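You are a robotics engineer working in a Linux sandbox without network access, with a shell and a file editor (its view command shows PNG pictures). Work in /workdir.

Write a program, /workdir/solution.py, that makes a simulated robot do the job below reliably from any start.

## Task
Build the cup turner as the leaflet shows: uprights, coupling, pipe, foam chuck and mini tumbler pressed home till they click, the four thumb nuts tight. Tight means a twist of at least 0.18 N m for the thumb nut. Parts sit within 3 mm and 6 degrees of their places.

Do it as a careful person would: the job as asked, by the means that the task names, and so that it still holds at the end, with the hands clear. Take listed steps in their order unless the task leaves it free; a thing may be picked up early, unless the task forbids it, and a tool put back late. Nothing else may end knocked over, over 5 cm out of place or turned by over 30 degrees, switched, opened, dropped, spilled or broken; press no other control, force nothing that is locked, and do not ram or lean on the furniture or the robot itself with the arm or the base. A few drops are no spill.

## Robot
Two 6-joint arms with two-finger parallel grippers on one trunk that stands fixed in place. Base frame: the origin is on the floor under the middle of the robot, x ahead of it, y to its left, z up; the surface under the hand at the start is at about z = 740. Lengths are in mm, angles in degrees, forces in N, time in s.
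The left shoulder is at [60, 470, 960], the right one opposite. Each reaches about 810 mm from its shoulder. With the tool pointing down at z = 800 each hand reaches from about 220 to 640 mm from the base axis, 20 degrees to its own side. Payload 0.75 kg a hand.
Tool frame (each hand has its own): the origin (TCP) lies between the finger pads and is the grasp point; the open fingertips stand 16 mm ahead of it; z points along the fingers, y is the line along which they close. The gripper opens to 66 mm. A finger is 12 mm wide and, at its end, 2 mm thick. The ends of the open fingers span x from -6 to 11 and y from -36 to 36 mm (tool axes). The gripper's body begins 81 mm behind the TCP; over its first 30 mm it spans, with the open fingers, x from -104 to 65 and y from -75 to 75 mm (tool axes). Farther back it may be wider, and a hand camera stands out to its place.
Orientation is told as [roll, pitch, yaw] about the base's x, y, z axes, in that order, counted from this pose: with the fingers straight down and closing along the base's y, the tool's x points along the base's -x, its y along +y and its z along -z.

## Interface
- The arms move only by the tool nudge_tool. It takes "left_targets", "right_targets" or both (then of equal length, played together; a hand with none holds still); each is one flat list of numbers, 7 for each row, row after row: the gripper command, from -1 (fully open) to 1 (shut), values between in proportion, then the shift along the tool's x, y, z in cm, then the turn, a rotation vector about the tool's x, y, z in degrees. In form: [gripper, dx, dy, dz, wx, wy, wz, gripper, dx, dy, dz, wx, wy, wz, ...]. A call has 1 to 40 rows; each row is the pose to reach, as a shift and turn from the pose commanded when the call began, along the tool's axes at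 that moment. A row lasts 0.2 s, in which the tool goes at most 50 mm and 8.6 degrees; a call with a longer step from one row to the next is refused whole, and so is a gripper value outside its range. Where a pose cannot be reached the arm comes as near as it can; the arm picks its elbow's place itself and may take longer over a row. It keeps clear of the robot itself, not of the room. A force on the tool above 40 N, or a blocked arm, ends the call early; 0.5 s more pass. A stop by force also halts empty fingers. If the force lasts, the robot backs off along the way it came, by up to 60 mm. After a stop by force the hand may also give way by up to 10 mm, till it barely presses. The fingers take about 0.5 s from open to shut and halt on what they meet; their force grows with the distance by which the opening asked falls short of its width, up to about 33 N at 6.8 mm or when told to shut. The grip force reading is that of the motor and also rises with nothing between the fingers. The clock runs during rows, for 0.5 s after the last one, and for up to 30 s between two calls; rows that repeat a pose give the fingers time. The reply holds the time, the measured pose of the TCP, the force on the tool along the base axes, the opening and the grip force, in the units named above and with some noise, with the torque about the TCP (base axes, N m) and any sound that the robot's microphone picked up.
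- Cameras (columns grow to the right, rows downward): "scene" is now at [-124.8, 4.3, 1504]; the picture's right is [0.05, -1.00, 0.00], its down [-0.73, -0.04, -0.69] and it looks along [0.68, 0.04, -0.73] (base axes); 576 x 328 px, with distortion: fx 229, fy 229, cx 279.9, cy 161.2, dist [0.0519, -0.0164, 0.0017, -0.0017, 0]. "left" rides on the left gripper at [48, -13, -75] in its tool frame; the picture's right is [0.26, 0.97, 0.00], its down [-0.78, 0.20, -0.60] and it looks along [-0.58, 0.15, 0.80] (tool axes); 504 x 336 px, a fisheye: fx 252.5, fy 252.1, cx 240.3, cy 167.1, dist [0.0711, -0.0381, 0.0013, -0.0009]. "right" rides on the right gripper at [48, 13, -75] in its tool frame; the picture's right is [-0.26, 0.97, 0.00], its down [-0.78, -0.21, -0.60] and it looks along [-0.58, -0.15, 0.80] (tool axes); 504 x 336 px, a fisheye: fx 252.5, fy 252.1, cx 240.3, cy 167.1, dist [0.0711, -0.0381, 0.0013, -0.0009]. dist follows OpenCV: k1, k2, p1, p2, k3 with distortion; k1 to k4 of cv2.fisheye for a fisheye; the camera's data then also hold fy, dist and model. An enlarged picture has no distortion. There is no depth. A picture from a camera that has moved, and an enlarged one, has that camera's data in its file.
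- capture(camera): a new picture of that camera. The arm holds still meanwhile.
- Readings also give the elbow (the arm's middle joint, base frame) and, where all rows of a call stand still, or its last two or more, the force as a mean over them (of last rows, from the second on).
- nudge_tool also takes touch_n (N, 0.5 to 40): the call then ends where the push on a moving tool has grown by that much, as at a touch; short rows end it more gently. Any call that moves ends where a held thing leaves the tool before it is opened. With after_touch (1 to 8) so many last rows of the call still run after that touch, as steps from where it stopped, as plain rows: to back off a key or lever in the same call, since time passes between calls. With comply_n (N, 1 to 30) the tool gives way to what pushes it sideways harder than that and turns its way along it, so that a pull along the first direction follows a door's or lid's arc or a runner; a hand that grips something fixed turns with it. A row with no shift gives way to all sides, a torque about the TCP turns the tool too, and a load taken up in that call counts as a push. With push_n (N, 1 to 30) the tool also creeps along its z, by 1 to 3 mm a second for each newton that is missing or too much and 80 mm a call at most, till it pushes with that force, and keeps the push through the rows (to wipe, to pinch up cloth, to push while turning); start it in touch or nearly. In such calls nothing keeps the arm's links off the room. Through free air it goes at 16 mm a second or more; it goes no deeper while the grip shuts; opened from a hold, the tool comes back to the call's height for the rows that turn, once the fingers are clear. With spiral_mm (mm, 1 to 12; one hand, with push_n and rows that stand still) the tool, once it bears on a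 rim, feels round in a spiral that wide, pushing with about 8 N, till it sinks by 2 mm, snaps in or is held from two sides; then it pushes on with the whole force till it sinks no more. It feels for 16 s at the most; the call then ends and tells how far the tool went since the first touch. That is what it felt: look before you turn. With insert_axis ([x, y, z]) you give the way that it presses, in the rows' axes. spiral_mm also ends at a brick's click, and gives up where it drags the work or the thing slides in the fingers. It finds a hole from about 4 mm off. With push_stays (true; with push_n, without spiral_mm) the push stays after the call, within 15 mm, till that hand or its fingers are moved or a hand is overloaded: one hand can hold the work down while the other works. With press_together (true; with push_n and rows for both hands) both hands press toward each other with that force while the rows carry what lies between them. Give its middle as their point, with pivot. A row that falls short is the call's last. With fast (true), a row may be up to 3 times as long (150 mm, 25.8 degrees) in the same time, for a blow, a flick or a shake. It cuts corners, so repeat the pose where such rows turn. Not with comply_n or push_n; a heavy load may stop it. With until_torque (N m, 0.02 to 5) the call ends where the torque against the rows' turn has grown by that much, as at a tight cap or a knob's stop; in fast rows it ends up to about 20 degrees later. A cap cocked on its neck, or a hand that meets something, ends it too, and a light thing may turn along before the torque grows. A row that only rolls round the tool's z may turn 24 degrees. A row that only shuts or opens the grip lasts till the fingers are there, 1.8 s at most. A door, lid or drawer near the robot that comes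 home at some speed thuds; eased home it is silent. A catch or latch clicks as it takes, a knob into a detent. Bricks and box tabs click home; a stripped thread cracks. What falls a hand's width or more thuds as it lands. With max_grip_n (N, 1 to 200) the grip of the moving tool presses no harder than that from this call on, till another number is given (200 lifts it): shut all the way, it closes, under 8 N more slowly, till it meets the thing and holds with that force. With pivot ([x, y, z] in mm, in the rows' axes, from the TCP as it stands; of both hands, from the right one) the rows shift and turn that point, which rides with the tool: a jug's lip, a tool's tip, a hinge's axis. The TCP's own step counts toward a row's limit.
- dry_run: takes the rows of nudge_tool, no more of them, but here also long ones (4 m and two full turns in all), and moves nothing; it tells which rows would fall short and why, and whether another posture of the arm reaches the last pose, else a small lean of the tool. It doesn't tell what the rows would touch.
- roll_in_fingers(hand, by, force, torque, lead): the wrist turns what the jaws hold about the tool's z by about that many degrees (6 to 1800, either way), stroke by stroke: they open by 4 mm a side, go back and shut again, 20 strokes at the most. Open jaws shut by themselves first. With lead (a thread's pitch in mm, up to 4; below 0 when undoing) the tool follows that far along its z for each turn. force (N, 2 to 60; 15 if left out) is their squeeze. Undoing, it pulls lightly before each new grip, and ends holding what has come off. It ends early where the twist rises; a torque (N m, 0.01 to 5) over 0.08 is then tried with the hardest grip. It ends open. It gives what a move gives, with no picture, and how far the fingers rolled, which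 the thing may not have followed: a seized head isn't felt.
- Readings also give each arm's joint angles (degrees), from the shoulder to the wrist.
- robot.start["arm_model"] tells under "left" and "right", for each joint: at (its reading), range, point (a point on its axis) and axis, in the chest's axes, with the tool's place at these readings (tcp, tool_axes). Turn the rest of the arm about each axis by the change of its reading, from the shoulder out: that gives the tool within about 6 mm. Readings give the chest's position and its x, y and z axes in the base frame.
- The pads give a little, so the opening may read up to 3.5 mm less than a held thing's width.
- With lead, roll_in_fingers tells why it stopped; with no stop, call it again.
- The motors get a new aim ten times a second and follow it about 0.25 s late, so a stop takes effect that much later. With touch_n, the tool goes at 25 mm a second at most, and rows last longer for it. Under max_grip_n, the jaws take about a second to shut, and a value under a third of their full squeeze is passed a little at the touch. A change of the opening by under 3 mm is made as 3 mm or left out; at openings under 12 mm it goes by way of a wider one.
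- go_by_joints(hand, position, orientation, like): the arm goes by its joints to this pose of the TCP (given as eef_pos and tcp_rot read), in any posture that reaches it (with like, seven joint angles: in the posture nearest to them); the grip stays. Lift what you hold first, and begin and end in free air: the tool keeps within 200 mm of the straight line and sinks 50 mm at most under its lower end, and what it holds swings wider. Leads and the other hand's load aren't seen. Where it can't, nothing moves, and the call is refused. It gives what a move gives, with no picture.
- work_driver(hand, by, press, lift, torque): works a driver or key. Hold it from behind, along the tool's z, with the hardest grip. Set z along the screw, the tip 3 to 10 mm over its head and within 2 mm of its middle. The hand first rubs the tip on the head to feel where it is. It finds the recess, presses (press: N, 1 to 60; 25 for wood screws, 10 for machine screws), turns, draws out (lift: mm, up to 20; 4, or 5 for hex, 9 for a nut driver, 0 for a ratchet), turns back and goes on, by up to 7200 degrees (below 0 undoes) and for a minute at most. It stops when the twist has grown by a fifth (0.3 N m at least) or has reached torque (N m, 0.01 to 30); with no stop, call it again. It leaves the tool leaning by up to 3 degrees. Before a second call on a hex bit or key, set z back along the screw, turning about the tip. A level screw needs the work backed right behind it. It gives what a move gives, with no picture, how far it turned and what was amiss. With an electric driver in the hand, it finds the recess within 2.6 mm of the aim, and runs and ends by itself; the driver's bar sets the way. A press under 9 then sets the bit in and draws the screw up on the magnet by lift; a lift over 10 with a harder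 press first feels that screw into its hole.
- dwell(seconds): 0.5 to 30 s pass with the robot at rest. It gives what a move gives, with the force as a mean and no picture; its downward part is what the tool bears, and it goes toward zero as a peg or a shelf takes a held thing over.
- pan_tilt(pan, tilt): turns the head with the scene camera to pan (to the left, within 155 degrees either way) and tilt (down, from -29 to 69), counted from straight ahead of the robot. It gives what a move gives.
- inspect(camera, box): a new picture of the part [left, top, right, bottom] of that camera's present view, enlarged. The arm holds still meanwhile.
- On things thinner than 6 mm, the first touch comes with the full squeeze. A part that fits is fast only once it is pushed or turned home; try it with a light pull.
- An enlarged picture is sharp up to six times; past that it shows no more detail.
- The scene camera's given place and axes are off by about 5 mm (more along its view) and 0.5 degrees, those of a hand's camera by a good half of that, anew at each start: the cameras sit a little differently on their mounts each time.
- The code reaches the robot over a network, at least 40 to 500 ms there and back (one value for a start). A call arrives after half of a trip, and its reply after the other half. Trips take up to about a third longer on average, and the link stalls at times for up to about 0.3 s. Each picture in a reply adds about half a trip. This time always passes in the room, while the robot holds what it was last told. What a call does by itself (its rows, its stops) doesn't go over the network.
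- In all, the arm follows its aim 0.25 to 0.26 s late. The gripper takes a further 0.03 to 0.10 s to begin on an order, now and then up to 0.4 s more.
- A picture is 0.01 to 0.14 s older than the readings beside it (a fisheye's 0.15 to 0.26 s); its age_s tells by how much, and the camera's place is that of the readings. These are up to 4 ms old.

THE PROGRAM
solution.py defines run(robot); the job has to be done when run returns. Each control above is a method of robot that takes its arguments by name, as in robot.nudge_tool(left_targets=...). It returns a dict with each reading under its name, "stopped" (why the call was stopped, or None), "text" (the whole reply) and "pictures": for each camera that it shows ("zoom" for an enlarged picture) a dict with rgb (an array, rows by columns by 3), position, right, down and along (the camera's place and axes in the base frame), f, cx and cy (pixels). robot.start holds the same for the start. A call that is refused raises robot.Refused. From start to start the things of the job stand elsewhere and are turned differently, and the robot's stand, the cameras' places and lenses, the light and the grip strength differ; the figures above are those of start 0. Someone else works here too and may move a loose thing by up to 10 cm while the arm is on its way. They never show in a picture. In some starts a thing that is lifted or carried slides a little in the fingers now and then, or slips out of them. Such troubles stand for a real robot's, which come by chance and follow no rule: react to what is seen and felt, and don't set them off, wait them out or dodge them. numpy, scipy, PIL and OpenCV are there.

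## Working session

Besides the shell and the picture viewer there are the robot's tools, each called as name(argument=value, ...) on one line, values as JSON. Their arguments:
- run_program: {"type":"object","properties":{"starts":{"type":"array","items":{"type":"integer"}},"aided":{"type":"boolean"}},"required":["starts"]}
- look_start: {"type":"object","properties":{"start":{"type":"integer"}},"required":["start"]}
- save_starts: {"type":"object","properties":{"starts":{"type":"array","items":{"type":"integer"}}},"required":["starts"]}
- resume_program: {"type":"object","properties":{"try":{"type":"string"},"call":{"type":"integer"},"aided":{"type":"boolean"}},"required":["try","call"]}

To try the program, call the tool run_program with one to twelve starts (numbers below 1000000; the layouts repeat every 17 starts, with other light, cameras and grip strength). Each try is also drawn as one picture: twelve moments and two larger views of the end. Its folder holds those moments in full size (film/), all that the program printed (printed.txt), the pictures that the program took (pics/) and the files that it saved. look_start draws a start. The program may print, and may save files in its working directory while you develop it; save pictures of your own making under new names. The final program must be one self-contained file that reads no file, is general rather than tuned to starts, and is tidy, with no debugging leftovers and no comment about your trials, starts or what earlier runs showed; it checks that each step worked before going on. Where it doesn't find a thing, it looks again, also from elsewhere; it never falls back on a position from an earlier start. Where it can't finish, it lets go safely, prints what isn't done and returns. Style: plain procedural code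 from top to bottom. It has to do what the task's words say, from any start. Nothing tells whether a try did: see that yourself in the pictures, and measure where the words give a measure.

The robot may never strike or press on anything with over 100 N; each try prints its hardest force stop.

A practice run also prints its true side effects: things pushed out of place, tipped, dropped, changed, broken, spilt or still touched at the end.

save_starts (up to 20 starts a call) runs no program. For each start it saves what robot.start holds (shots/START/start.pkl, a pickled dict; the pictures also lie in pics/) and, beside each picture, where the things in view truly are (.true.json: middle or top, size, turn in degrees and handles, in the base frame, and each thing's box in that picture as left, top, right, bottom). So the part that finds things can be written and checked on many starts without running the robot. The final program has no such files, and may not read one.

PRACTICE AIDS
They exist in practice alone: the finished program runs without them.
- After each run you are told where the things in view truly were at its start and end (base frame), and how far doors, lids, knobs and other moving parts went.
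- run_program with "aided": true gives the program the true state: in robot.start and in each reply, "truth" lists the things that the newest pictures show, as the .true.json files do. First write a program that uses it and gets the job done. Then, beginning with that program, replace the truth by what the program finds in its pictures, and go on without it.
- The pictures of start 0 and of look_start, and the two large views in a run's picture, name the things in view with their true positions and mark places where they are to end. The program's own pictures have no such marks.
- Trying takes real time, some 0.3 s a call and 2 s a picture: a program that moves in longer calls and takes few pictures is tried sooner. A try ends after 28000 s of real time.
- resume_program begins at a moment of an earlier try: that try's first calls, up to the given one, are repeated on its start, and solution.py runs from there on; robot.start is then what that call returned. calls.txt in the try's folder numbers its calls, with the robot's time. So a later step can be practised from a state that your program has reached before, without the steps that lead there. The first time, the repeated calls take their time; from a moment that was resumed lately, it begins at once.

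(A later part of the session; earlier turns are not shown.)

```bash
cd /workdir; cat src/h_survey.py | sed -n 60,174p; cat src/k_base.py; tail -60 runs/052_start234/log.txt; cat runs/052_start234/printed.txt | tail -50
```

```text
def adopt(x, given):
    """Takes x as the errors in what was given: joint readings, cameras' places, landmarks' places and the table's height."""
    for k, hand in enumerate(HANDS):
        arms[hand].update(offsets=x[12 * k:12 * k + 6], mount=given[hand] @ from_vector(x[12 * k + 6:12 * k + 12]))
    world.update(scene=given["scene"] @ from_vector(x[24:30]), table=given["table"] + x[-1])
    for kind, step in zip(LANDMARKS, x[30:39].reshape(3, 3)):
        the(kind)["pose"] = shift(*(given[kind][:2, 3] + step[:2]), world["table"]) @ turn(Z, heading(given[kind]) + step[2])


def expected_pose(sighting):
    """Where the calibration puts what was sighted, in the frame of its view."""
    camera = sighting["view"]["name"]
    tool = None if camera == "scene" else arm_poses(camera, sighting["read"] + arms[camera]["offsets"])[0]
    eye = world["scene"] if camera == "scene" else tool @ arms[camera]["mount"]
    return sighting["view"]["camera"] @ inverse(eye) @ (tool if sighting["kind"] == "fingers" else the(sighting["kind"])["pose"])


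def measure(sighting, doubt):
    expected = expected_pose(sighting)
    fit = fit_near([sighting["view"]], sighting["model"], expected, doubt)
    floor = doubt_of(0.1, 0.1) if sighting["kind"] == "fingers" else doubt_of(0.4, 0.12 if sighting["kind"] == "base" else 0.3)
    evidence = np.linalg.inv(fit["doubt"] + floor) * np.clip((fit["score"] - 0.3) / 0.4, 0.001, 1) ** 3
    sighting.update(pose=fit["pose"], score=fit["score"], weight=np.linalg.cholesky(evidence).T)


def adjust(x, given, sightings):
    """The errors that explain the sightings best; sightings that disagree with the rest count less."""
    def misfits(x):
        adopt(x, given)
        return np.array([s["weight"] @ step_between(s["pose"], expected_pose(s), s["model"]["middle"]) for s in sightings])

    miss = misfits(x)
    rates = np.stack([misfits(x + 0.01 * nudge) - miss for nudge in np.diag(SPREADS)], -1).reshape(-1, len(x)) / 0.01
    for tolerance in (300, 100, 30, 15, 8, 5, 4, 4):
        weight = np.repeat(1 / (1 + (norm(miss) / tolerance) ** 2), 6)
        x = x - SPREADS * np.linalg.solve(rates.T @ (rates * weight[:, None]) + np.eye(len(x)), rates.T @ (weight * miss.ravel()) + x / SPREADS)
        miss = misfits(x)
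    return x


def calibrate():
    """Looks at the fingers, the base and the trays from postures that differ as much as possible, and solves for the errors."""
    given = dict(scene=world["scene"], table=world["table"], **{hand: arms[hand]["mount"] for hand in HANDS},
                 **{kind: the(kind)["pose"] for kind in LANDMARKS})
    models = {kind: model_of(the(kind)) for kind in LANDMARKS}
    x, sightings = np.zeros(len(SPREADS)), []
    for kind in LANDMARKS:
        view = snap("scene", outline_of(models[kind], the(kind)["pose"], 10))
        sightings.append(dict(view=view, kind=kind, model=models[kind]))
        measure(sightings[-1], doubt_of(8, 2))
    for hand in HANDS:
        postures, bare = [joints(hand)], []
        for kind, away in (("base", 330), ("base", 280), ("base", 330), ("base", 280), (hand + " tray", 380)):
            T, q = viewpoints(hand, middle_of(the(kind)), away, 70)
            novelty = norm((q[:, None] - postures) * [1, 1, 1, 1, 1, 0.3]).min(1) - 0.12 * np.abs(q - joints(hand)).max(1)
            travel(hand, T[np.argmax(novelty - 1e3 * (T[:, 2, 3] < world["table"] + 190))], 60)
            postures.append(joints(hand))
            view = snap(hand, around(apply(tool_pose(hand) @ arms[hand]["mount"], 100 * Z), 80))
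            sightings += [dict(view=view, read=arms[hand]["read"], kind="fingers", model=fingers(arms[hand]["opening"])),
                          dict(view=aimed_at(view, the(kind)), read=arms[hand]["read"], kind=kind, model=models[kind])]
            measure(sightings[-2], doubt_of(4, 0.4))
            measure(sightings[-1], doubt_of(18, 3.5) if len(postures) < 4 else doubt_of(9, 1.5))
            x = adjust(x, given, sightings)
            bare.append(shade_around(view, the(kind)))
        world["table shade"][hand] = np.median(np.vstack(bare), 0)
        park(hand)
    for sighting in sightings:
        if sighting["kind"] != "fingers":
            measure(sighting, doubt_of(4, 1))
    adjust(x, given, sightings)
    for kind in LANDMARKS:
        the(kind)["doubt"] = doubt_of((1, 1, 0.3), (0.1, 0.1, 0.3))


def survey_parts():
    """Checks each part's place on its tray, and looks over the table for those that are not there."""
    for tray, stock in TRAYS.items():
        parts = [new_thing(kind, the(tray)["pose"] @ place) for kind, place in stock]
        view = snap("scene", np.vstack([apply(part["pose"], MODELS[part["kind"]]["corners"]) for part in parts + [the(tray)]]))
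        for part in parts:
            model = MODELS[part["kind"]]
            fit = fit_near([aimed_at(view, part)], model, part["pose"], doubt_of((2, 2, 0.5), (0.5, 0.5, 2)))
            tint = likeness(view, part["kind"])[silhouette(view, model, fit["pose"]) > 0].mean()
            part.update(pose=fit["pose"], doubt=fit["doubt"] + doubt_of((2, 2, 0.3), (0.5, 0.5, 1)), sure=part["kind"] != "thumb nut",
                        lost=fit["score"] + 0.3 * min(tint, 0.5) < (0.23 if part["kind"] == "coupling" else 0.42))
    find_lost()
    world["surveyed"] = table_views()


def check_tray(tray):
    """Looks whether a tray has moved; what lies on it has moved along."""
    model, before = MODELS[tray["kind"]], tray["pose"]
    view = aimed_at(snap("scene", outline_of(model, before, 20)), tray)
    fit = fit_near([view], model, before, doubt_of((6, 6, 0.3), (0.1, 0.1, 2)))
    if fit["score"] < 0.3:
        fit = search(view, tray, middle_of(tray), 110, fit)
    after = min(level(fit["pose"]) @ symmetries(tray["kind"]), key=lambda T: abs(wrapped(heading(T) - heading(before))))
    if fit["score"] > 0.3 and norm(step_between(before, after, np.zeros(3)) * [1, 1, 0, 0, 0, 2]) > 4:
        for thing in standing_things(*mounted()):
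            if np.all(np.abs(apply(inverse(before), middle_of(thing))[:2]) < model["high"][:2]):
                thing["pose"] = after @ inverse(before) @ thing["pose"]


def find_lost():
    """Looks for the things that are lost, the largest first. Those that aren't found stay lost."""
    lost = sorted((thing for thing in world["things"] if thing["lost"]), key=lambda thing: -MODELS[thing["kind"]]["radius"])
    views = table_views() if lost else []
    for thing in lost:
        before = middle_of(thing)
        with contextlib.suppress(Lost):
            find(thing, views, hand_views(before))
        if norm((middle_of(thing) - before)[:2]) > 10:
            thing.pop("way out", None)
        for hand in HANDS:
            park(hand)


# ---------------------------------------------------------------- moving the base to where both hands reach it

# Distances from a shoulder that are easy and just possible for fitting a part, and the cost of handing it over.
REACHES = {"thumb nut": (535, 570, 1), "washer": (550, 615, 20), "cord peg": (570, 720, 3), "pipe": (570, 700, 3)}
SLIDING_COST = 5.0
BASE_RIM = np.array([(x, y, 5.0) for x in np.linspace(-160, 160, 23) for y in np.linspace(-65, 65, 9) if abs(x) == 160 or abs(y) == 65])


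def on_table(x, y, angle):
    x, y, angle = np.broadcast_arrays(x, y, angle)
    return pose(spin(Z, angle), np.stack([x, y, np.full(x.shape, world["table"])], -1))


def crowding(places):
    """How much the base would be in the way of other things at each of some places; loose parts matter less than the rest,
    but need room for the fingers. Its pan end had better not stand out over the table's edge."""
    things, rim = standing_things(the("base"), *mounted()), apply(places, BASE_RIM)
    fixed = [thing for thing in things if thing["kind"] in ("leaflet", *TRAYS)]
    zones = ((4, 12, fixed), (1, 12, things), (0.3, 40, standing_things(the("base"), *mounted(), *fixed)))
    return (sum(weight * (room - gaps(rim, 0, some, room, False).min(-1)) for weight, room, some in zones)
            + np.maximum(TRUNK_FRONT - 5 - rim[..., 0].min(-1), 0) + 0.03 * np.maximum(world["front"] - apply(places, 160 * X)[..., 0], 0))


def reach_cost(seat, places):
    """How awkward a seat is to reach with the base at each of some places, for the hand beside the part's tray or the other one."""
    kind = seat["kind"]
    easy, farthest, handover = REACHES.get(kind, (560, 680, 20))
    costs = []
    for hand in HANDS:
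        away = norm((apply(places @ seat["place"], MODELS[kind]["middle"] * (kind != "pipe" or hand == "right")) - SHOULDERS[hand])[:, :2])
        costs.append(7 * (np.maximum(away - easy, 0) / (farthest - easy)) ** 2 + 20 * (away > farthest)
                     + handover * all(kind != stocked for stocked, _ in TRAYS[hand + " tray"]))
    shunned = [20 * (norm(places[:, :2, 3] - spot) < 20) for spot in seat["shunned"]]
    return np.min(costs, 0) + np.sum(shunned, 0)


def station(seats):
    """Where the base is best for the first of the seats still to fill, given that sliding it is an effort too.
    It stands across the robot, with its motor end on the left."""
    x, y = np.array(list(itertools.product(world["front"] + np.arange(62, 140, 8), np.arange(-200, 300, 6)))).T
    places = np.r_[[the("base")["pose"]], on_table(x, y, -90)]
    crowded = crowding(places)
    drawbacks = 0.1 * crowded + 20 * (crowded > 35)
    drawbacks[0] = min(drawbacks[0], 0.3) + 50 * (abs(wrapped(heading(places[0]) + 90)) > 8 or places[0, 0, 3] < world["front"] + 50)
    total = np.zeros(len(places))
    for seat in reversed(seats):
        total = reach_cost(seat, places) + drawbacks + 0.002 * places[:, 0, 3] + np.minimum(total, total.min() + SLIDING_COST)
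    return places[np.argmin(total + SLIDING_COST * (np.arange(len(places)) > 0))]


def base_route(goal):
    """Places that lead the base to its goal: it slides, turns where there is room, and slides again."""
    start = the("base")["pose"]
    angle = wrapped(heading(goal) - heading(start))
    ends = np.array([[*start[:2, 3], heading(start)], [*goal[:2, 3], heading(start)]])
    routes = []
    for by in (angle, angle - 360 * np.sign(angle)):
        last = ends[1] + [0, 0, by]
        routes.append([ends[0], last])
        for x, y in itertools.product(goal[0, 3] + np.arange(0, 151, 50), goal[1, 3] + np.arange(-90, 91, 30)):
            routes.append([ends[0], [x, y, ends[0, 2]], [x, y, last[2]], last])
    paths = [np.vstack([np.linspace(a, b, int(norm(np.subtract(b, a) * [1, 1, 2]) / 12) + 2) for a, b in itertools.pairwise(route)]) for route in routes]
    stretch = [np.maximum(np.min([norm(path[:, :2] - shoulder[:2]) for shoulder in SHOULDERS.values()], 0) - 510, 0) for path in paths]
    costs = [len(path) + crowding(on_table(*path.T)).sum() + beyond[1:] @ np.abs(np.diff(path[:, 2])) / 400 for path, beyond in zip(paths, stretch)]
    return on_table(*paths[np.argmin(costs)].T)


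def base_grips():
    """Grips on the walls of the base's mortises, on the uprights that stand in it and on the clamps that are screwed to them."""
    nuts = sum(part["kind"] == "thumb nut" for part in mounted())
    fast = ["motor upright", "pipe upright"] + ["motor clamp", "pipe clamp"][:nuts // 2]
    return GRIPS["base"] + [dict(grip, tool=part["on base"] @ grip["tool"]) for part in mounted() if part["kind"] in fast
                            for grip in GRIPS[part["kind"]] if grip["firm"]]


def reachable_count(hand, tools):
    """How many of the tool poses, from the first on, an arm can pass through in one go."""
    q = joints_for(hand, tools)
    fine = (joint_room(q) > 2) & np.r_[True, np.abs(np.diff(q, axis=0)).max(1) < 25]
    fine &= arm_gaps(hand, q, 40, standing_things(the("base"), *mounted()), None, 6).min(1) > 3
    return np.argmin(np.r_[fine, False])


def move_base(seats):
    """Brings the base to its station, grip by grip, or as near as it will come. While it is light it is carried, later it is slid."""
    base, away = the("base"), np.inf
    lift = shift(0, 0, 15 if len(mounted()) < 4 else 4)
    if base["lost"]:
        raise Setback("the base was not found")
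    for attempt in range(10):
        put(base, level(base["pose"]))
        goal = station(seats)
        before, away = away, norm(step_between(base["pose"], goal, np.zeros(3)) * [1, 1, 1, 2, 2, 2])
        if away < 7 + attempt or before - 3 < away < 25:
            return
        for hand in HANDS:
            put_away(hand)
        route, grips, options = base_route(goal), base_grips(), []
        tools = np.array([grip["tool"] for grip in grips])
        for hand in HANDS:
            costs = tool_costs(hand, base["pose"] @ tools, grips, np.zeros(3), standing_things(base))
            options += [(cost + grip["cost"] - 30 * reachable_count(hand, lift @ route @ grip["tool"]) / len(route), hand, grip)
                        for cost, grip in zip(costs, grips) if np.isfinite(cost)]
        if not options:
            return
        _, hand, grip = min(options, key=lambda option: option[0])
        make_room(hand)
        take(hand, base, grip, base["pose"] @ grip["tool"], np.zeros(3))
        if arms[hand]["held"]:
            tools = route @ inverse(base["in hand"])
            tools = tools[:max(reachable_count(hand, lift @ tools), 1)]
            glide(hand, lift @ tool_pose(hand), 40, False)
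            follow(hand, np.vstack([joints(hand), joints_for(hand, lift @ tools[1:])]), 100, False)
            glide(hand, tools[-1], 30, False)
            let_go(hand)
            look_at(hand, base)
    raise Setback("the base could not be brought within reach")
[333 833s]   #198 base+ left sc 0.67 su 0 [ 0.  -0.2  0.4  0.   0.   0.2] 0.5s
[333 833s] station [462.  166.  739.6] base [460.1 167.7 739.6] -89
[333 833s] PRINT Setback: no grip on the cord peg leads to its place.
[336 859s] station [446.  112.  739.6] base [460.1 167.7 739.6] -89
[338 864s]   #199 base+ left sc 0.68 su 0 [-0.1 -0.1  0.4  0.1 -0.   0.1] 0.4s
[339 867s]   settle 1 [-0.2  0.9  0.9  0.1 -0.  -0.3]
[341 870s]   settle 1 [ 0.4 -0.1 -0.2 -0.3 -0.3  0. ]
[342 872s]   shut tcp [412.4 172.2 766.8] F [ 1.6 -1.5 -0.2] M [-0.04, 0.33, 0.03] w 34.2 g 31.2
[348 880s]   #200 base+ left sc 0.66 su 0 [ 0.4 -0.4  0.3  0.  -0.1  0.1] 0.4s
[348 880s] station [444.3 113.3 739.6] base [444.3 113.3 739.6] -90
[348 880s] PRINT Setback: no grip on the cord peg leads to its place.
[351 906s] station [470.  148.  739.6] base [444.3 113.3 739.6] -90
[353 911s]   #201 base+ left sc 0.66 su 0 [-0.3 -0.   0.1  0.1 -0.1  0. ] 0.3s
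[354 913s]   settle 1 [ 1.1 -0.3 -0.2 -0.1 -0.2  0.1]
[358 919s]   settle 3 [-0.5  0.1  0.5  0.3 -0.  -0. ]
[359 921s]   shut tcp [396.2 117.8 767.2] F [ 1.3 -0.9  0. ] M [0.27, 0.29, 0.04] w 34.2 g 30.9
[365 930s]   #202 base+ left sc 0.71 su 0 [ 0.4  0.1  0.1  0.1 -0.   0.3] 0.3s
[365 930s] station [468.4 149.3 739.6] base [468.4 149.3 739.6] -89
[365 930s] PRINT Setback: no grip on the cord peg leads to its place.
[368 951s] station [518.  142.  739.6] base [468.4 149.3 739.6] -89
[370 956s]   #203 base+ left sc 0.73 su 0 [-0.3 -0.  -0.2  0.   0.  -0. ] 0.3s
[372 960s]   settle 2 [ 0.4 -0.5  0.   0.  -0.1  0.1]
[375 965s]   settle 2 [-0.9  0.3  0.   0.3  0.3  0.1]
[376 966s]   shut tcp [419.7 153.7 766.6] F [-0.1  0.4 -0.4] M [0.11, -0.09, 0.02] w 34.2 g 31.0
[382 975s]   #204 base+ left sc 0.53 su 1 [-1.3 -1.5  0.5 -0.1 -0.1  0.2] 0.4s
[382 975s] station [515.8 140.5 739.6] base [515.8 140.5 739.6] -89
[382 975s] PRINT Setback: no grip on the cord peg leads to its place.
[385 997s] station [470.  124.  739.6] base [515.8 140.5 739.6] -89
[387 1002s]   #205 base+ left sc 0.63 su 1 [ 0.2  1.9 -0.4  0.  -0.2  0. ] 0.3s
[388 1004s]   settle 1 [-1.4 -0.2 -1.1  0.  -0.  -0.1]
[389 1006s]   settle 0 [-0.7  0.3  0.4 -0.1  0.  -0.3]
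[390 1007s]   shut tcp [467.8 153.1 766.5] F [ 1.9 -1.8 -0.1] M [0.04, 0.08, -0.1] w 34.6 g 31.0
[396 1016s]   #206 base+ left sc 0.76 su 1 [ 0.1 -0.8 -0.4 -0.1 -0.2  0. ] 0.5s
[396 1016s] station [470.  124.  739.6] base [468.9 125.9 739.6] -90
[396 1016s] PRINT Setback: no grip on the cord peg leads to its place.
[399 1040s] station [478.   88.  739.6] base [468.9 125.9 739.6] -90
[401 1045s]   #207 base+ left sc 0.74 su 0 [-0.1  0.1 -0.3  0.1 -0.2  0. ] 0.3s
[402 1048s]   settle 1 [-0.2  0.5 -1.3  0.   0.   0.2]
[406 1054s]   settle 3 [ 0.7 -0.2  0.1 -0.4 -0.4 -0.2]
[407 1055s]   shut tcp [421.2 136.6 766.2] F [ 1.1 -0.8 -0.1] M [-0.16, -0.02, 0.01] w 34.2 g 31.2
[413 1064s]   #208 base+ left sc 0.72 su 1 [-0.3  1.1  0.7 -0.3 -0.1  0.2] 0.3s
[413 1064s] station [476.1  90.9 739.6] base [476.1  90.9 739.6] -90
[413 1064s] PRINT Setback: no grip on the cord peg leads to its place.
[416 1088s] station [518.   88.  739.6] base [476.1  90.9 739.6] -90
[418 1093s]   #209 base+ left sc 0.73 su 1 [ 0.1  0.1  0.7 -0.3 -0.1  0.1] 0.3s
[419 1096s]   settle 1 [-0.8  0.7 -1.3  0.2  0.  -0.2]
[420 1097s]   settle 0 [ 0.4  0.3  0.2 -0.  -0.1  0.2]
[421 1099s]   shut tcp [428.8 101.8 767.3] F [-0.3  0.2 -0.3] M [0.19, -0.19, 0.05] w 34.2 g 31.0
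[427 1108s]   #210 base+ left sc 0.72 su 1 [-0.9  0.3  0.4 -0.2 -0.1 -0.1] 0.3s
[427 1108s] station [516.9  90.9 739.6] base [516.9  90.9 739.6] -90
[427 1108s] PRINT Setback: no grip on the cord peg leads to its place.
[430 1130s] station [502.  178.  739.6] base [516.9  90.9 739.6] -90
[432 1134s]   #211 base+ left sc 0.75 su 1 [ 0.   0.1  0.8 -0.2 -0.1 -0. ] 0.3s
[433 1137s]   settle 1 [-0.5  0.6 -1.3  0.2  0.1 -0. ]
[436 1142s]   settle 2 [-0.2  0.   1.  -0.3 -0.4  0.1]
[437 1143s]   shut tcp [468.4 102.3 768.2] F [-1.   1.   0.5] M [-0.19, 0.01, 0.02] w 34.2 g 31.1
[443 1153s]   #212 base+ left sc 0.72 su 1 [-0.6 -0.2  0.1  0.3 -0.2  0.4] 0.3s
[443 1153s] station [500.5 177.8 739.6] base [500.5 177.8 739.6] -89
[443 1153s] PRINT Setback: no grip on the cord peg leads to its place.
[443 1153s] PRINT FAILED seat 1 cord peg it failed 12 times
[90 221s] Setback: something is in the hand's way.
[96 230s] Setback: something is in the hand's way.
[115 257s] Setback: the cord peg is not seen in the fingers.
[121 289s] Setback: the cord peg is not where it was.
[126 306s] Setback: no grip on the cord peg leads to its place.
[175 441s] Setback: the cord peg is not seen in the fingers.
[235 588s] Setback: the cord peg did not go in.
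[260 622s] Setback: no grip on the cord peg leads to its place.
[276 673s] Setback: no grip on the cord peg leads to its place.
[303 736s] Setback: no grip on the cord peg leads to its place.
[318 782s] Setback: no grip on the cord peg leads to its place.
[333 833s] Setback: no grip on the cord peg leads to its place.
[348 880s] Setback: no grip on the cord peg leads to its place.
[365 930s] Setback: no grip on the cord peg leads to its place.
[382 975s] Setback: no grip on the cord peg leads to its place.
[396 1016s] Setback: no grip on the cord peg leads to its place.
[413 1064s] Setback: no grip on the cord peg leads to its place.
[427 1108s] Setback: no grip on the cord peg leads to its place.
[443 1153s] Setback: no grip on the cord peg leads to its place.
[443 1153s] FAILED seat 1 cord peg it failed 12 times
END 446 1179.3 owed 0 real 1700 cpu 409
```

```bash
cd /workdir; grep -n "" runs/052_start234/log.txt | sed -n 60,215p | cut -c1-170; ls runs/052_start234; cat /tmp/p1.py
```

```text
60:[40 94s]   #59 thumb nut scene sc 0.13 su 0 [-0.   1.  -0.   0.   0.   0.1] 0.2s
61:[40 94s]   #60 thumb nut scene sc 0.77 su 2 [ 2.4 -1.1  0.1  0.1  0.2 -0.1] 0.2s
62:[40 94s]   #61 thumb nut scene sc 0.07 su 1 [ 1.4 -1.6  0.1  0.   0.   0.3] 0.2s
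63:[44 94s]   #62 search motor clamp scene sc 0.86 su 0 ov 0.55 [578.5 558.1 765.4] up [-0.0, 0.01, 1.0] 1.3s
64:[45 94s]   #63 search thumb nut scene sc 0.13 su 0 ov 0.00 [ 504.3 -103.   759.6] up [0.0, -0.75, 0.66] 2.9s
65:[46 94s]   #64 search thumb nut scene sc 0.69 su 0 ov 0.70 [470.2 -52.3 747.3] up [0.04, 0.04, 1.0] 2.1s
66:[47 94s]   #65 search thumb nut scene sc 0.09 su 1 ov 0.00 [ 502.8 -192.7  759.4] up [-0.05, -0.79, 0.61] 3.5s
67:[48 94s]   #66 search thumb nut scene sc 0.69 su 1 ov 0.72 [ 407.4 -150.3  748.2] up [0.03, 0.03, 1.0] 2.5s
68:[49 94s]   #67 search thumb nut scene sc 0.75 su 0 ov 0.77 [ 462.7 -281.1  755.6] up [-0.03, 0.01, 1.0] 2.8s
69:[52 94s] surveyed 
70:     base [592. 192. 753.] up [0. 0. 1.] 
71:     left tray [596. 466. 753.] up [0. 0. 1.] 
72:     right tray [ 600. -201.  753.] up [0. 0. 1.] 
73:     leaflet [936. 232. 860.] up [0. 0. 1.] 
74:     motor upright [687. 548. 823.] up [0. 0. 1.] 
75:     pipe upright [687. 475. 816.] up [-0.  0.  1.] 
76:     motor [686. 398. 777.] up [-1. -0. -0.] 
77:     coupling [567. 398. 770.] up [-1. -0.  0.] 
78:     motor clamp [578. 558. 765.] up [-0.  0.  1.] 
79:     pipe clamp [566. 475. 760.] up [-0.  0.  1.] 
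80:     washer [474. 547. 760.] up [-0.  0.  1.] 
81:     washer [474. 493. 760.] up [-0.  0.  1.] 
82:     washer [474. 439. 760.] up [-0.  0.  1.] 
83:     washer [474. 385. 760.] up [-0.  0.  1.] 
84:     drip pan [ 552. -153.  758.] up [-0.  0.  1.] 
85:     foam chuck [ 640. -129.  775.] up [-1.  0. -0.] 
86:     tumbler [ 639. -247.  780.] up [-1.  0.  0.] 
87:     pipe [ 717. -198.  772.] up [-1. -0. -0.] 
88:     cord peg [ 552. -258.  786.] up [-0.  0.  1.] 
89:     cord peg [ 552. -294.  786.] up [-0.  0.  1.] 
90:     thumb nut [470. -52. 747.] up [0. 0. 1.] 
91:     thumb nut [ 407. -150.  748.] up [0. 0. 1.] 
92:     thumb nut [ 483. -231.  762.] up [-0.  0.  1.] 
93:     thumb nut [ 463. -281.  756.] up [-0.  0.  1.]
94:[52 94s] SAVED 0 real 206 cpu 43 {'real_nudge_tool': 56, 'n_nudge_tool': 14, 'real_pan_tilt': 2, 'n_pan_tilt': 1, 'real_capture': 1, 'n_capture': 1, 'real_inspect': 66
95:[52 94s] === SEAT 0 cord peg
96:[52 94s] station [446.  160.  739.6] base [591.9 191.8 739.6] 149
97:[54 128s]   #68 base+ left sc 0.74 su 0 [ 0.5 -0.  -0.3  0.  -0.2 -0.1] 0.3s
98:[55 131s]   settle 1 [-0.7 -0.5  0.7  0.1  0.1 -0.1]
99:[56 132s]   settle 0 [-0.1 -0.1 -0.7 -0.   0.1 -0.1]
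100:[57 134s]   shut tcp [576.6 145.4 769.8] F [-0.9  0.9 -0.1] M [-0.16, 0.19, -0.06] w 34.2 g 30.8
101:[63 146s]   #69 base+ left sc 0.75 su 0 [ 0.2 -0.2 -0.2  0.1  0.   0.1] 0.3s
102:[63 146s] station [445.1 159.8 739.6] base [445.1 159.8 739.6] -90
103:[63 146s] PLAN cord peg right w 8 firm here tcp [ 552.4 -261.3  818.6] z [0.0, 0.0, -1.0] x [-0.27, 0.96, 0.0] 6.0s
104:[66 160s]   #70 cord peg right sc 0.80 su 12 [-3.  -6.8 -2.9 -0.  -0.6  0.8] 0.2s
105:[67 163s]   settle 1 [ 0.   0.7  1.3 -0.   0.1 -0.2]
106:[71 169s]   settle 3 [-0.3 -0.4  0.3  0.3 -0.2 -0.1]
107:[72 171s]   shut tcp [ 549.3 -267.9  816. ] F [ 3.5  1.4 -0.3] M [-0.06, 0.11, 0.02] w 6.6 g 31.2
108:[73 173s] PLAN cord peg right w 8 firm air tcp [476.9 -23.3 937.9] z [-0.0, 1.0, 0.0] x [-0.87, -0.0, 0.5] 7.8s
109:[75 185s]   #71 cord peg right sc 0.45 su 39 [-1.5 -1.8 -1.2 -0.3  0.  -0.5] 0.2s
110:[75 185s]   #72 cord peg right sc 0.30 su 8 [-3.9 -9.   1.7 -2.   0.  -2.1] 0.4s
111:[75 185s]   held seen True [   7.2   -1.    -1.4    1.1   -0.2 -165. ]
112:[75 185s] PLAN cord peg left w 8 firm air tcp [474.9  41.3 950. ] z [-0.01, -1.0, 0.01] x [-0.86, 0.0, -0.51] 0.8s
113:[77 192s]   #73 cord peg left sc 0.60 su 4 [ 5.5 -0.8  0.6  0.6  0.   1. ] 0.2s
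114:[78 194s]   settle 1 [ 0.4 -0.3  0.2  0.1 -0.1 -0. ]
115:[82 200s]   settle 3 [-0.  -0.3 -1.1  0.3  0.1  0.1]
116:[83 202s]   shut tcp [479.1  39.9 949.5] F [-0.6  0.5 -0.1] M [-0.12, -0.03, -0.09] w 6.8 g 31.0
117:[85 205s] PLAN cord peg left w 8 firm seat tcp [486.4 221.6 814.2] z [-0.0, -0.02, -1.0] x [0.97, 0.26, -0.01] 1.2s
118:[88 216s]   #74 base+ left sc 0.90 su 2 [-0.6 -0.7 -1.8 -0.3  0.1  0.1] 0.2s
119:[88 216s]   #75 cord peg left sc 0.54 su 6 [-0.8 -0.8  0.1 -0.9 -0.6  0. ] 0.1s
120:[88 216s]   #76 cord peg left sc 0.78 su 14 [-1.2 -0.8 12.5 -0.9 -0.5 -0. ] 0.1s
121:[88 216s]   held seen True [   7.5   -4.7   52.6 -109.2 -142.2    0.7]
122:[90 221s] PRINT Setback: something is in the hand's way.
123:[92 223s] PLAN cord peg left w 8 firm seat tcp [487.1 221.7 799.5] z [-0.01, -0.01, -1.0] x [0.97, 0.26, -0.02] 0.8s
124:[94 226s]   #77 base+ left sc 0.90 su 1 [ 0.3  0.2 -1.6 -0.2  0.1  0. ] 0.2s
125:[94 226s]   #78 cord peg left sc 0.67 su 4 [-1.2 -0.6  0.4 -0.9  2.6  0. ] 0.1s
126:[94 226s]   held seen True [  4.5  -4.3  52.3 108.6 141.4   1.7]
127:[96 230s] PRINT Setback: something is in the hand's way.
128:[98 232s] PLAN cord peg left w 8 firm seat tcp [487.7 222.1 799.3] z [0.03, 0.01, -1.0] x [0.96, 0.26, 0.03] 0.9s
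129:[100 234s]   #79 base+ left sc 0.90 su 2 [-0.1  0.2 -2.  -0.1  0.2 -0. ] 0.2s
130:[100 234s]   #80 cord peg left sc 0.33 su 9 [ 2.8  0.7  0.4  1.1 -4.6 -0.1] 0.1s
131:[100 234s]   #81 cord peg left sc 0.27 su 1 [ 3.7  1.   2.9  1.2 -3.8 -0.1] 0.2s
132:[100 234s]   #82 cord peg left sc 0.25 su 1 [ 5.7  1.6  0.  -0.7  0.5 -0. ] 0.4s
133:[100 234s]   #83 cord peg left sc 0.35 su 4 [-2.3 -0.6  0.5 -3.7 14.6  0.2] 0.2s
134:[100 234s]   #84 cord peg left sc 0.24 su 10 [ 11.    3.   -0.5   4.7 -19.9  -0.3] 0.2s
135:[100 234s]   #85 cord peg left sc 0.29 su 14 [-13.8  -3.5  -5.3  -4.6  18.4   0.5] 0.2s
136:[100 234s]   #86 cord peg left sc 0.08 su 0 [ 2.6  0.7 -0.3  0.7 -2.1 -0.1] 0.1s
137:[100 234s]   #87 cord peg left sc 0.05 su 0 [-0.2 -0.  -1.4  0.1 -0.2 -0.1] 0.1s
138:[100 234s]   #88 cord peg left sc 0.15 su 4 [-9.5 -2.5 -0.  -0.2  0.2  0.4] 0.1s
139:[100 234s]   held seen True [  13.1   -4.5   52.  -106.9 -139.3    5.4]
140:[104 243s]   settle 3 [ 0.1  0.   2.   0.1 -0.3 -0.2]
141:[105 243s]   #89 base+ left sc 0.87 su 1 [ 0.3 -0.3 -1.2 -0.2  0.1  0. ] 0.2s
142:[105 243s]   #90 cord peg left sc 0.27 su 18 [ 3.6  1.1 -0.5  2.  -6.5 -0. ] 0.1s
143:[105 243s]   #91 cord peg left sc 0.24 su 2 [ 5.5  1.6 -3.   0.6 -1.9 -0. ] 0.2s
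144:[105 243s]   #92 cord peg left sc 0.04 su 0 [ 1.8  0.5  1.1 -0.9  3.4  0. ] 0.2s
145:[105 243s]   #93 cord peg left sc 0.33 su 4 [-1.9 -0.3  1.5 -1.8 11.2  0.2] 0.1s
146:[105 243s]   #94 cord peg left sc 0.12 su 0 [-0.6 -0.1 -1.7  0.1 -0.9  0.1] 0.1s
147:[105 243s]   #95 cord peg left sc 0.33 su 15 [-13.1  -3.2  -5.6  -3.8  18.    0.5] 0.1s
148:[105 243s]   #96 cord peg left sc 0.06 su 0 [ 1.4  0.4 -0.4 -0.3  1.   0. ] 0.1s
149:[105 243s]   #97 cord peg left sc 0.11 su 6 [-10.5  -2.7   2.6  -0.3   1.3   0.1] 0.1s
150:[105 243s]   #98 cord peg left sc 0.12 su 3 [-8.4 -2.2  1.5 -0.7  2.5  0.1] 0.1s
151:[105 243s]   held seen True [  15.2   -5.    52.3 -105.8 -137.7    6.7]
152:[114 257s]   settle 9 [-0.7  0.2 -1.  -0.  -1.5  0.1]
153:[115 257s]   #99 base+ left sc 0.87 su 1 [-0.1  0.1 -1.3 -0.3  0.1  0. ] 0.2s
154:[115 257s]   #100 cord peg left sc 0.07 su 0 [-0.3  0.  -0.   0.  -0.4  0. ] 0.1s
155:[115 257s]   #101 cord peg left sc 0.18 su 3 [ 7.8  2.  -2.4  0.9 -1.9  0. ] 0.2s
156:[115 257s]   #102 cord peg left sc 0.07 su 0 [-0.5 -0.1 -0.9  0.1 -0.1 -0. ] 0.3s
157:[115 257s]   #103 cord peg left sc 0.28 su 5 [-1.1 -0.  -0.2 -1.2  9.8  0.1] 0.2s
158:[115 257s]   #104 cord peg left sc 0.25 su 2 [-3.  -0.8  0.9  1.9 -6.3  0. ] 0.2s
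159:[115 257s]   #105 cord peg left sc 0.30 su 15 [-11.9  -3.   -6.7  -3.4  17.3   0.3] 0.2s
160:[115 257s]   #106 cord peg left sc 0.07 su 1 [ 2.9  0.8 -0.6 -0.8  2.8 -0. ] 0.1s
161:[115 257s]   #107 cord peg left sc 0.08 su 5 [-9.4 -2.4  2.7 -1.1  4.4  0.1] 0.1s
162:[115 257s]   #108 cord peg left sc 0.06 su 0 [-2.4 -0.7  1.7 -0.4  1.4 -0. ] 0.2s
163:[115 257s]   held seen False [  15.2   -5.    52.3 -105.8 -137.7    6.7]
164:[115 257s] PRINT Setback: the cord peg is not seen in the fingers.
165:[117 262s] PLAN cord peg left w 8  air tcp [480.6  20.9 935.9] z [0.13, -0.99, -0.04] x [-0.96, -0.13, 0.25] 6.6s
166:[119 275s]   #109 cord peg left sc 0.03 su 0 [ 0.2 -0.1  0.  -0.2 -0.   0.2] 0.1s
167:[119 275s]   #110 cord peg left sc 0.31 su 1 [-3.8 -3.3  1.  -0.4 -0.  -0.7] 0.2s
168:[119 275s]   #111 cord peg left sc 0.20 su 11 [  6.5  29.1  -1.4  -7.6   0.4 -27.9] 0.3s
169:[119 275s]   #112 cord peg left sc 0.10 su 0 [ 1.1 -1.  -0.3  0.4 -0.   1.9] 0.1s
170:[119 275s]   #113 cord peg left sc 0.28 su 2 [ 2.9  1.8 -0.9 -1.6 -0.2 -4.1] 0.1s
171:[119 275s]   #114 cord peg left sc 0.07 su 0 [-0.1  0.2  0.1 -0.1  0.  -0.3] 0.1s
172:[119 275s]   #115 cord peg left sc 0.13 su 5 [-8.7 -2.8  2.4  1.5 -0.4  5.7] 0.2s
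173:[119 275s]   #116 cord peg left sc 0.11 su 0 [ 0.5 -1.5 -0.2  0.7  0.   2.4] 0.1s
174:[119 275s]   #117 cord peg left sc 0.14 su 0 [-0.   1.5 -0.   0.3 -0.3  1.2] 0.2s
175:[119 275s]   held seen True [  12.3   -4.7   55.2 -108.8 -141.7    1.2]
176:[119 275s] PLAN cord peg right w 8 firm air tcp [475.  -36.5 935.9] z [-0.1, 0.97, -0.22] x [-0.01, 0.22, 0.98] 6.7s
177:[121 289s]   #118 cord peg right sc 0.22 su 10 [-3.3  4.6  5.4 -1.5 -0.1 -0.7] 0.2s
178:[121 289s] PRINT Setback: the cord peg is not where it was.
179:[123 292s] PLAN cord peg left w 8  air tcp [483.2  22.6 935.4] z [0.03, -1.0, -0.01] x [-0.97, -0.03, 0.26] 8.1s
180:[126 306s]   #119 cord peg left sc 0.09 su 0 [-0.2  0.1  0.   0.1  0.  -0.2] 0.2s
181:[126 306s]   #120 cord peg left sc 0.09 su 0 [-0.3  0.2  0.1  0.1  0.  -0.2] 0.3s
182:[126 306s]   #121 cord peg left sc 0.14 su 7 [ 9.6  1.2 -2.6 12.  -0.2 41.9] 0.5s
183:[126 306s]   #122 cord peg left sc 0.04 su 0 [ 1.8 -0.9 -0.5 -0.  -0.  -0.2] 0.2s
184:[126 306s]   #123 cord peg left sc 0.06 su 0 [-1.3  1.2  0.4 -0.2  0.  -1. ] 0.3s
185:[126 306s]   #124 cord peg left sc 0.10 su 2 [ 1.7 -1.5 -0.4 -1.5 -0.3 -6.4] 0.2s
186:[126 306s]   #125 cord peg left sc 0.51 su 29 [-14.4  17.4   3.8   0.8  -1.1   5.4] 0.2s
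187:[126 306s]   held seen True [-11.7  -5.1  26.6  79.7 105.3  42.2]
188:[126 306s] PRINT Setback: no grip on the cord peg leads to its place.
189:[128 326s] station [454.   88.  739.6] base [444.7 159.  739.6] -90
190:[130 331s]   #126 cord peg left sc 0.06 su 1 [ 0.1 -0.   1.   1.4  0.9 -0.4] 0.2s
191:[130 331s]   #127 cord peg left sc 0.15 su 7 [-0.  -0.2 -5.  13.7  8.5 -0.1] 0.3s
192:[130 331s]   #128 cord peg left sc 0.05 su 0 [ 0.7 -1.1 -1.   0.2  0.1  0.1] 0.4s
193:[130 331s]   #129 cord peg left sc 0.22 su 4 [-0.7  1.2  2.5 12.7  7.8 -0. ] 0.2s
194:[130 331s]   #130 cord peg left sc 0.11 su 5 [  1.8  -2.9  -5.5 -14.   -8.3   0.4] 0.2s
195:[130 331s]   #131 cord peg left sc 0.24 su 8 [ -5.    8.6   1.1 -12.8  -7.3  -0.6] 0.1s
196:[130 331s]   #132 cord peg left sc 0.15 su 0 [-0.6  1.1  1.5 -2.1 -1.2  0.1] 0.1s
197:[130 331s]   #133 cord peg left sc 0.05 su 0 [-1.   1.7 -0.5 -0.6 -0.4  0. ] 0.1s
198:[130 331s]   #134 cord peg left sc 0.15 su 7 [-4.7  7.8  0.6 15.8  9.1 -0.4] 0.1s
199:[130 331s]   held seen False [-11.7  -5.1  26.6  79.7 105.3  42.2]
200:[133 338s]   settle 3 [-0.6 -1.1  0.  -0.2 -0.3  0.3]
201:[138 348s]   #135 base+ left sc 0.67 su 0 [ 0.5  0.2  0.3  0.  -0.  -0.2] 0.4s
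202:[139 351s]   settle 1 [ 0.3 -0.1 -2.2  0.   0.1 -0. ]
203:[141 354s]   settle 1 [ 0.3 -0.1 -0.5  0.1  0.1 -0. ]
204:[142 355s]   shut tcp [397.9 164.  766.4] F [-0.4  0.2 -0. ] M [0.02, 0.14, 0.02] w 34.2 g 31.3
205:[148 365s]   #136 base+ left sc 0.55 su 5 [-0.   0.2  3.2 -0.3 -0.1  0.3] 0.5s
206:[148 365s] station [452.6  91.7 739.6] base [452.6  91.7 739.6] -89
207:[148 365s] PLAN cord peg right w 8 firm here tcp [ 553.  -297.2  818.6] z [0.0, 0.0, -1.0] x [-0.27, 0.96, 0.0] 7.9s
208:[151 382s]   #137 cord peg right sc 0.77 su 12 [-3.2 -6.7 -2.8  0.2 -0.6 -0.7] 0.3s
209:[152 384s]   settle 1 [ 0.4  1.2 -0.6  0.   0.   0.1]
210:[154 388s]   settle 1 [ 0.3  0.8 -0.2 -0.2  0.1  0.1]
211:[155 389s]   shut tcp [ 549.8 -303.3  815.9] F [ 1.6  0.3 -0.1] M [-0.02, 0.13, -0.01] w 6.6 g 30.7
212:[156 391s] PLAN cord peg right w 8 firm air tcp [475.6 -22.8 937.9] z [0.0, 1.0, -0.0] x [-0.71, 0.0, 0.71] 8.3s
213:[158 404s]   #138 cord peg right sc 0.41 su 25 [-2.4 -0.8  0.7  3.7  0.1  1. ] 0.2s
214:[158 404s]   #139 cord peg right sc 0.38 su 9 [-3.  -7.8  2.2 -2.4  0.  -1.4] 0.4s
215:[158 404s]   held seen True [   5.5   -1.5   -1.1   -5.4   -2.1 -164.8]
__pycache__
calls.txt
core_used.py
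film
film.png
log.txt
ov
pics
printed.txt
solution.py
state_0.pkl
state_1.pkl
import sys,pickle,numpy as np,itertools; sys.path.insert(0,'/workdir'); import core as S,dev
np.set_printoptions(suppress=True,precision=1,linewidth=150)
dev.restore(S,None,sys.argv[1]); dev.relink(S); k=int(sys.argv[1].split('_')[-1][:-4]); seat=S.SEATS[k]
t=S.spare(seat); g=S.new_grips(t)
for h in S.HANDS: S.arms[h]['read']=S.joints_for(h,S.pose(S.DOWN,[220,0.85*S.SHOULDERS[h][1],1100]))
place={"pose": S.shift(-seat["short"] * S.seat_way(seat)) @ S.seat_pose(seat), "way out": S.way_out_of(seat)}
def ok(p): return [set(np.flatnonzero(np.isfinite(S.grip_costs(h,t,g,p)[0])).tolist()) for h in S.HANDS]
here=ok(S.lying_place(t)); st=ok(place); firm={i for i,x in enumerate(g) if x['firm']}
print('here',here); print('seat',[s&firm for s in st],'firm',len(firm))
print('spots',np.array(S.free_spots(t)).round().tolist())
for n,lot in enumerate(S.stopovers(t)):
    o=[ok(p) for p in lot]
    print('lot',n,len(lot),'from here',[sum(bool(x[h]&here[h]) for x in o) for h in (0,1)],'to seat',[sum(bool(x[h]&st[h]&firm) for x in o) for h in (0,1)])
try: r=S.plan(t,place); print(r[0],r[3][:3,3],r[3][:3,2])
except S.Setback as e: print(e)
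```

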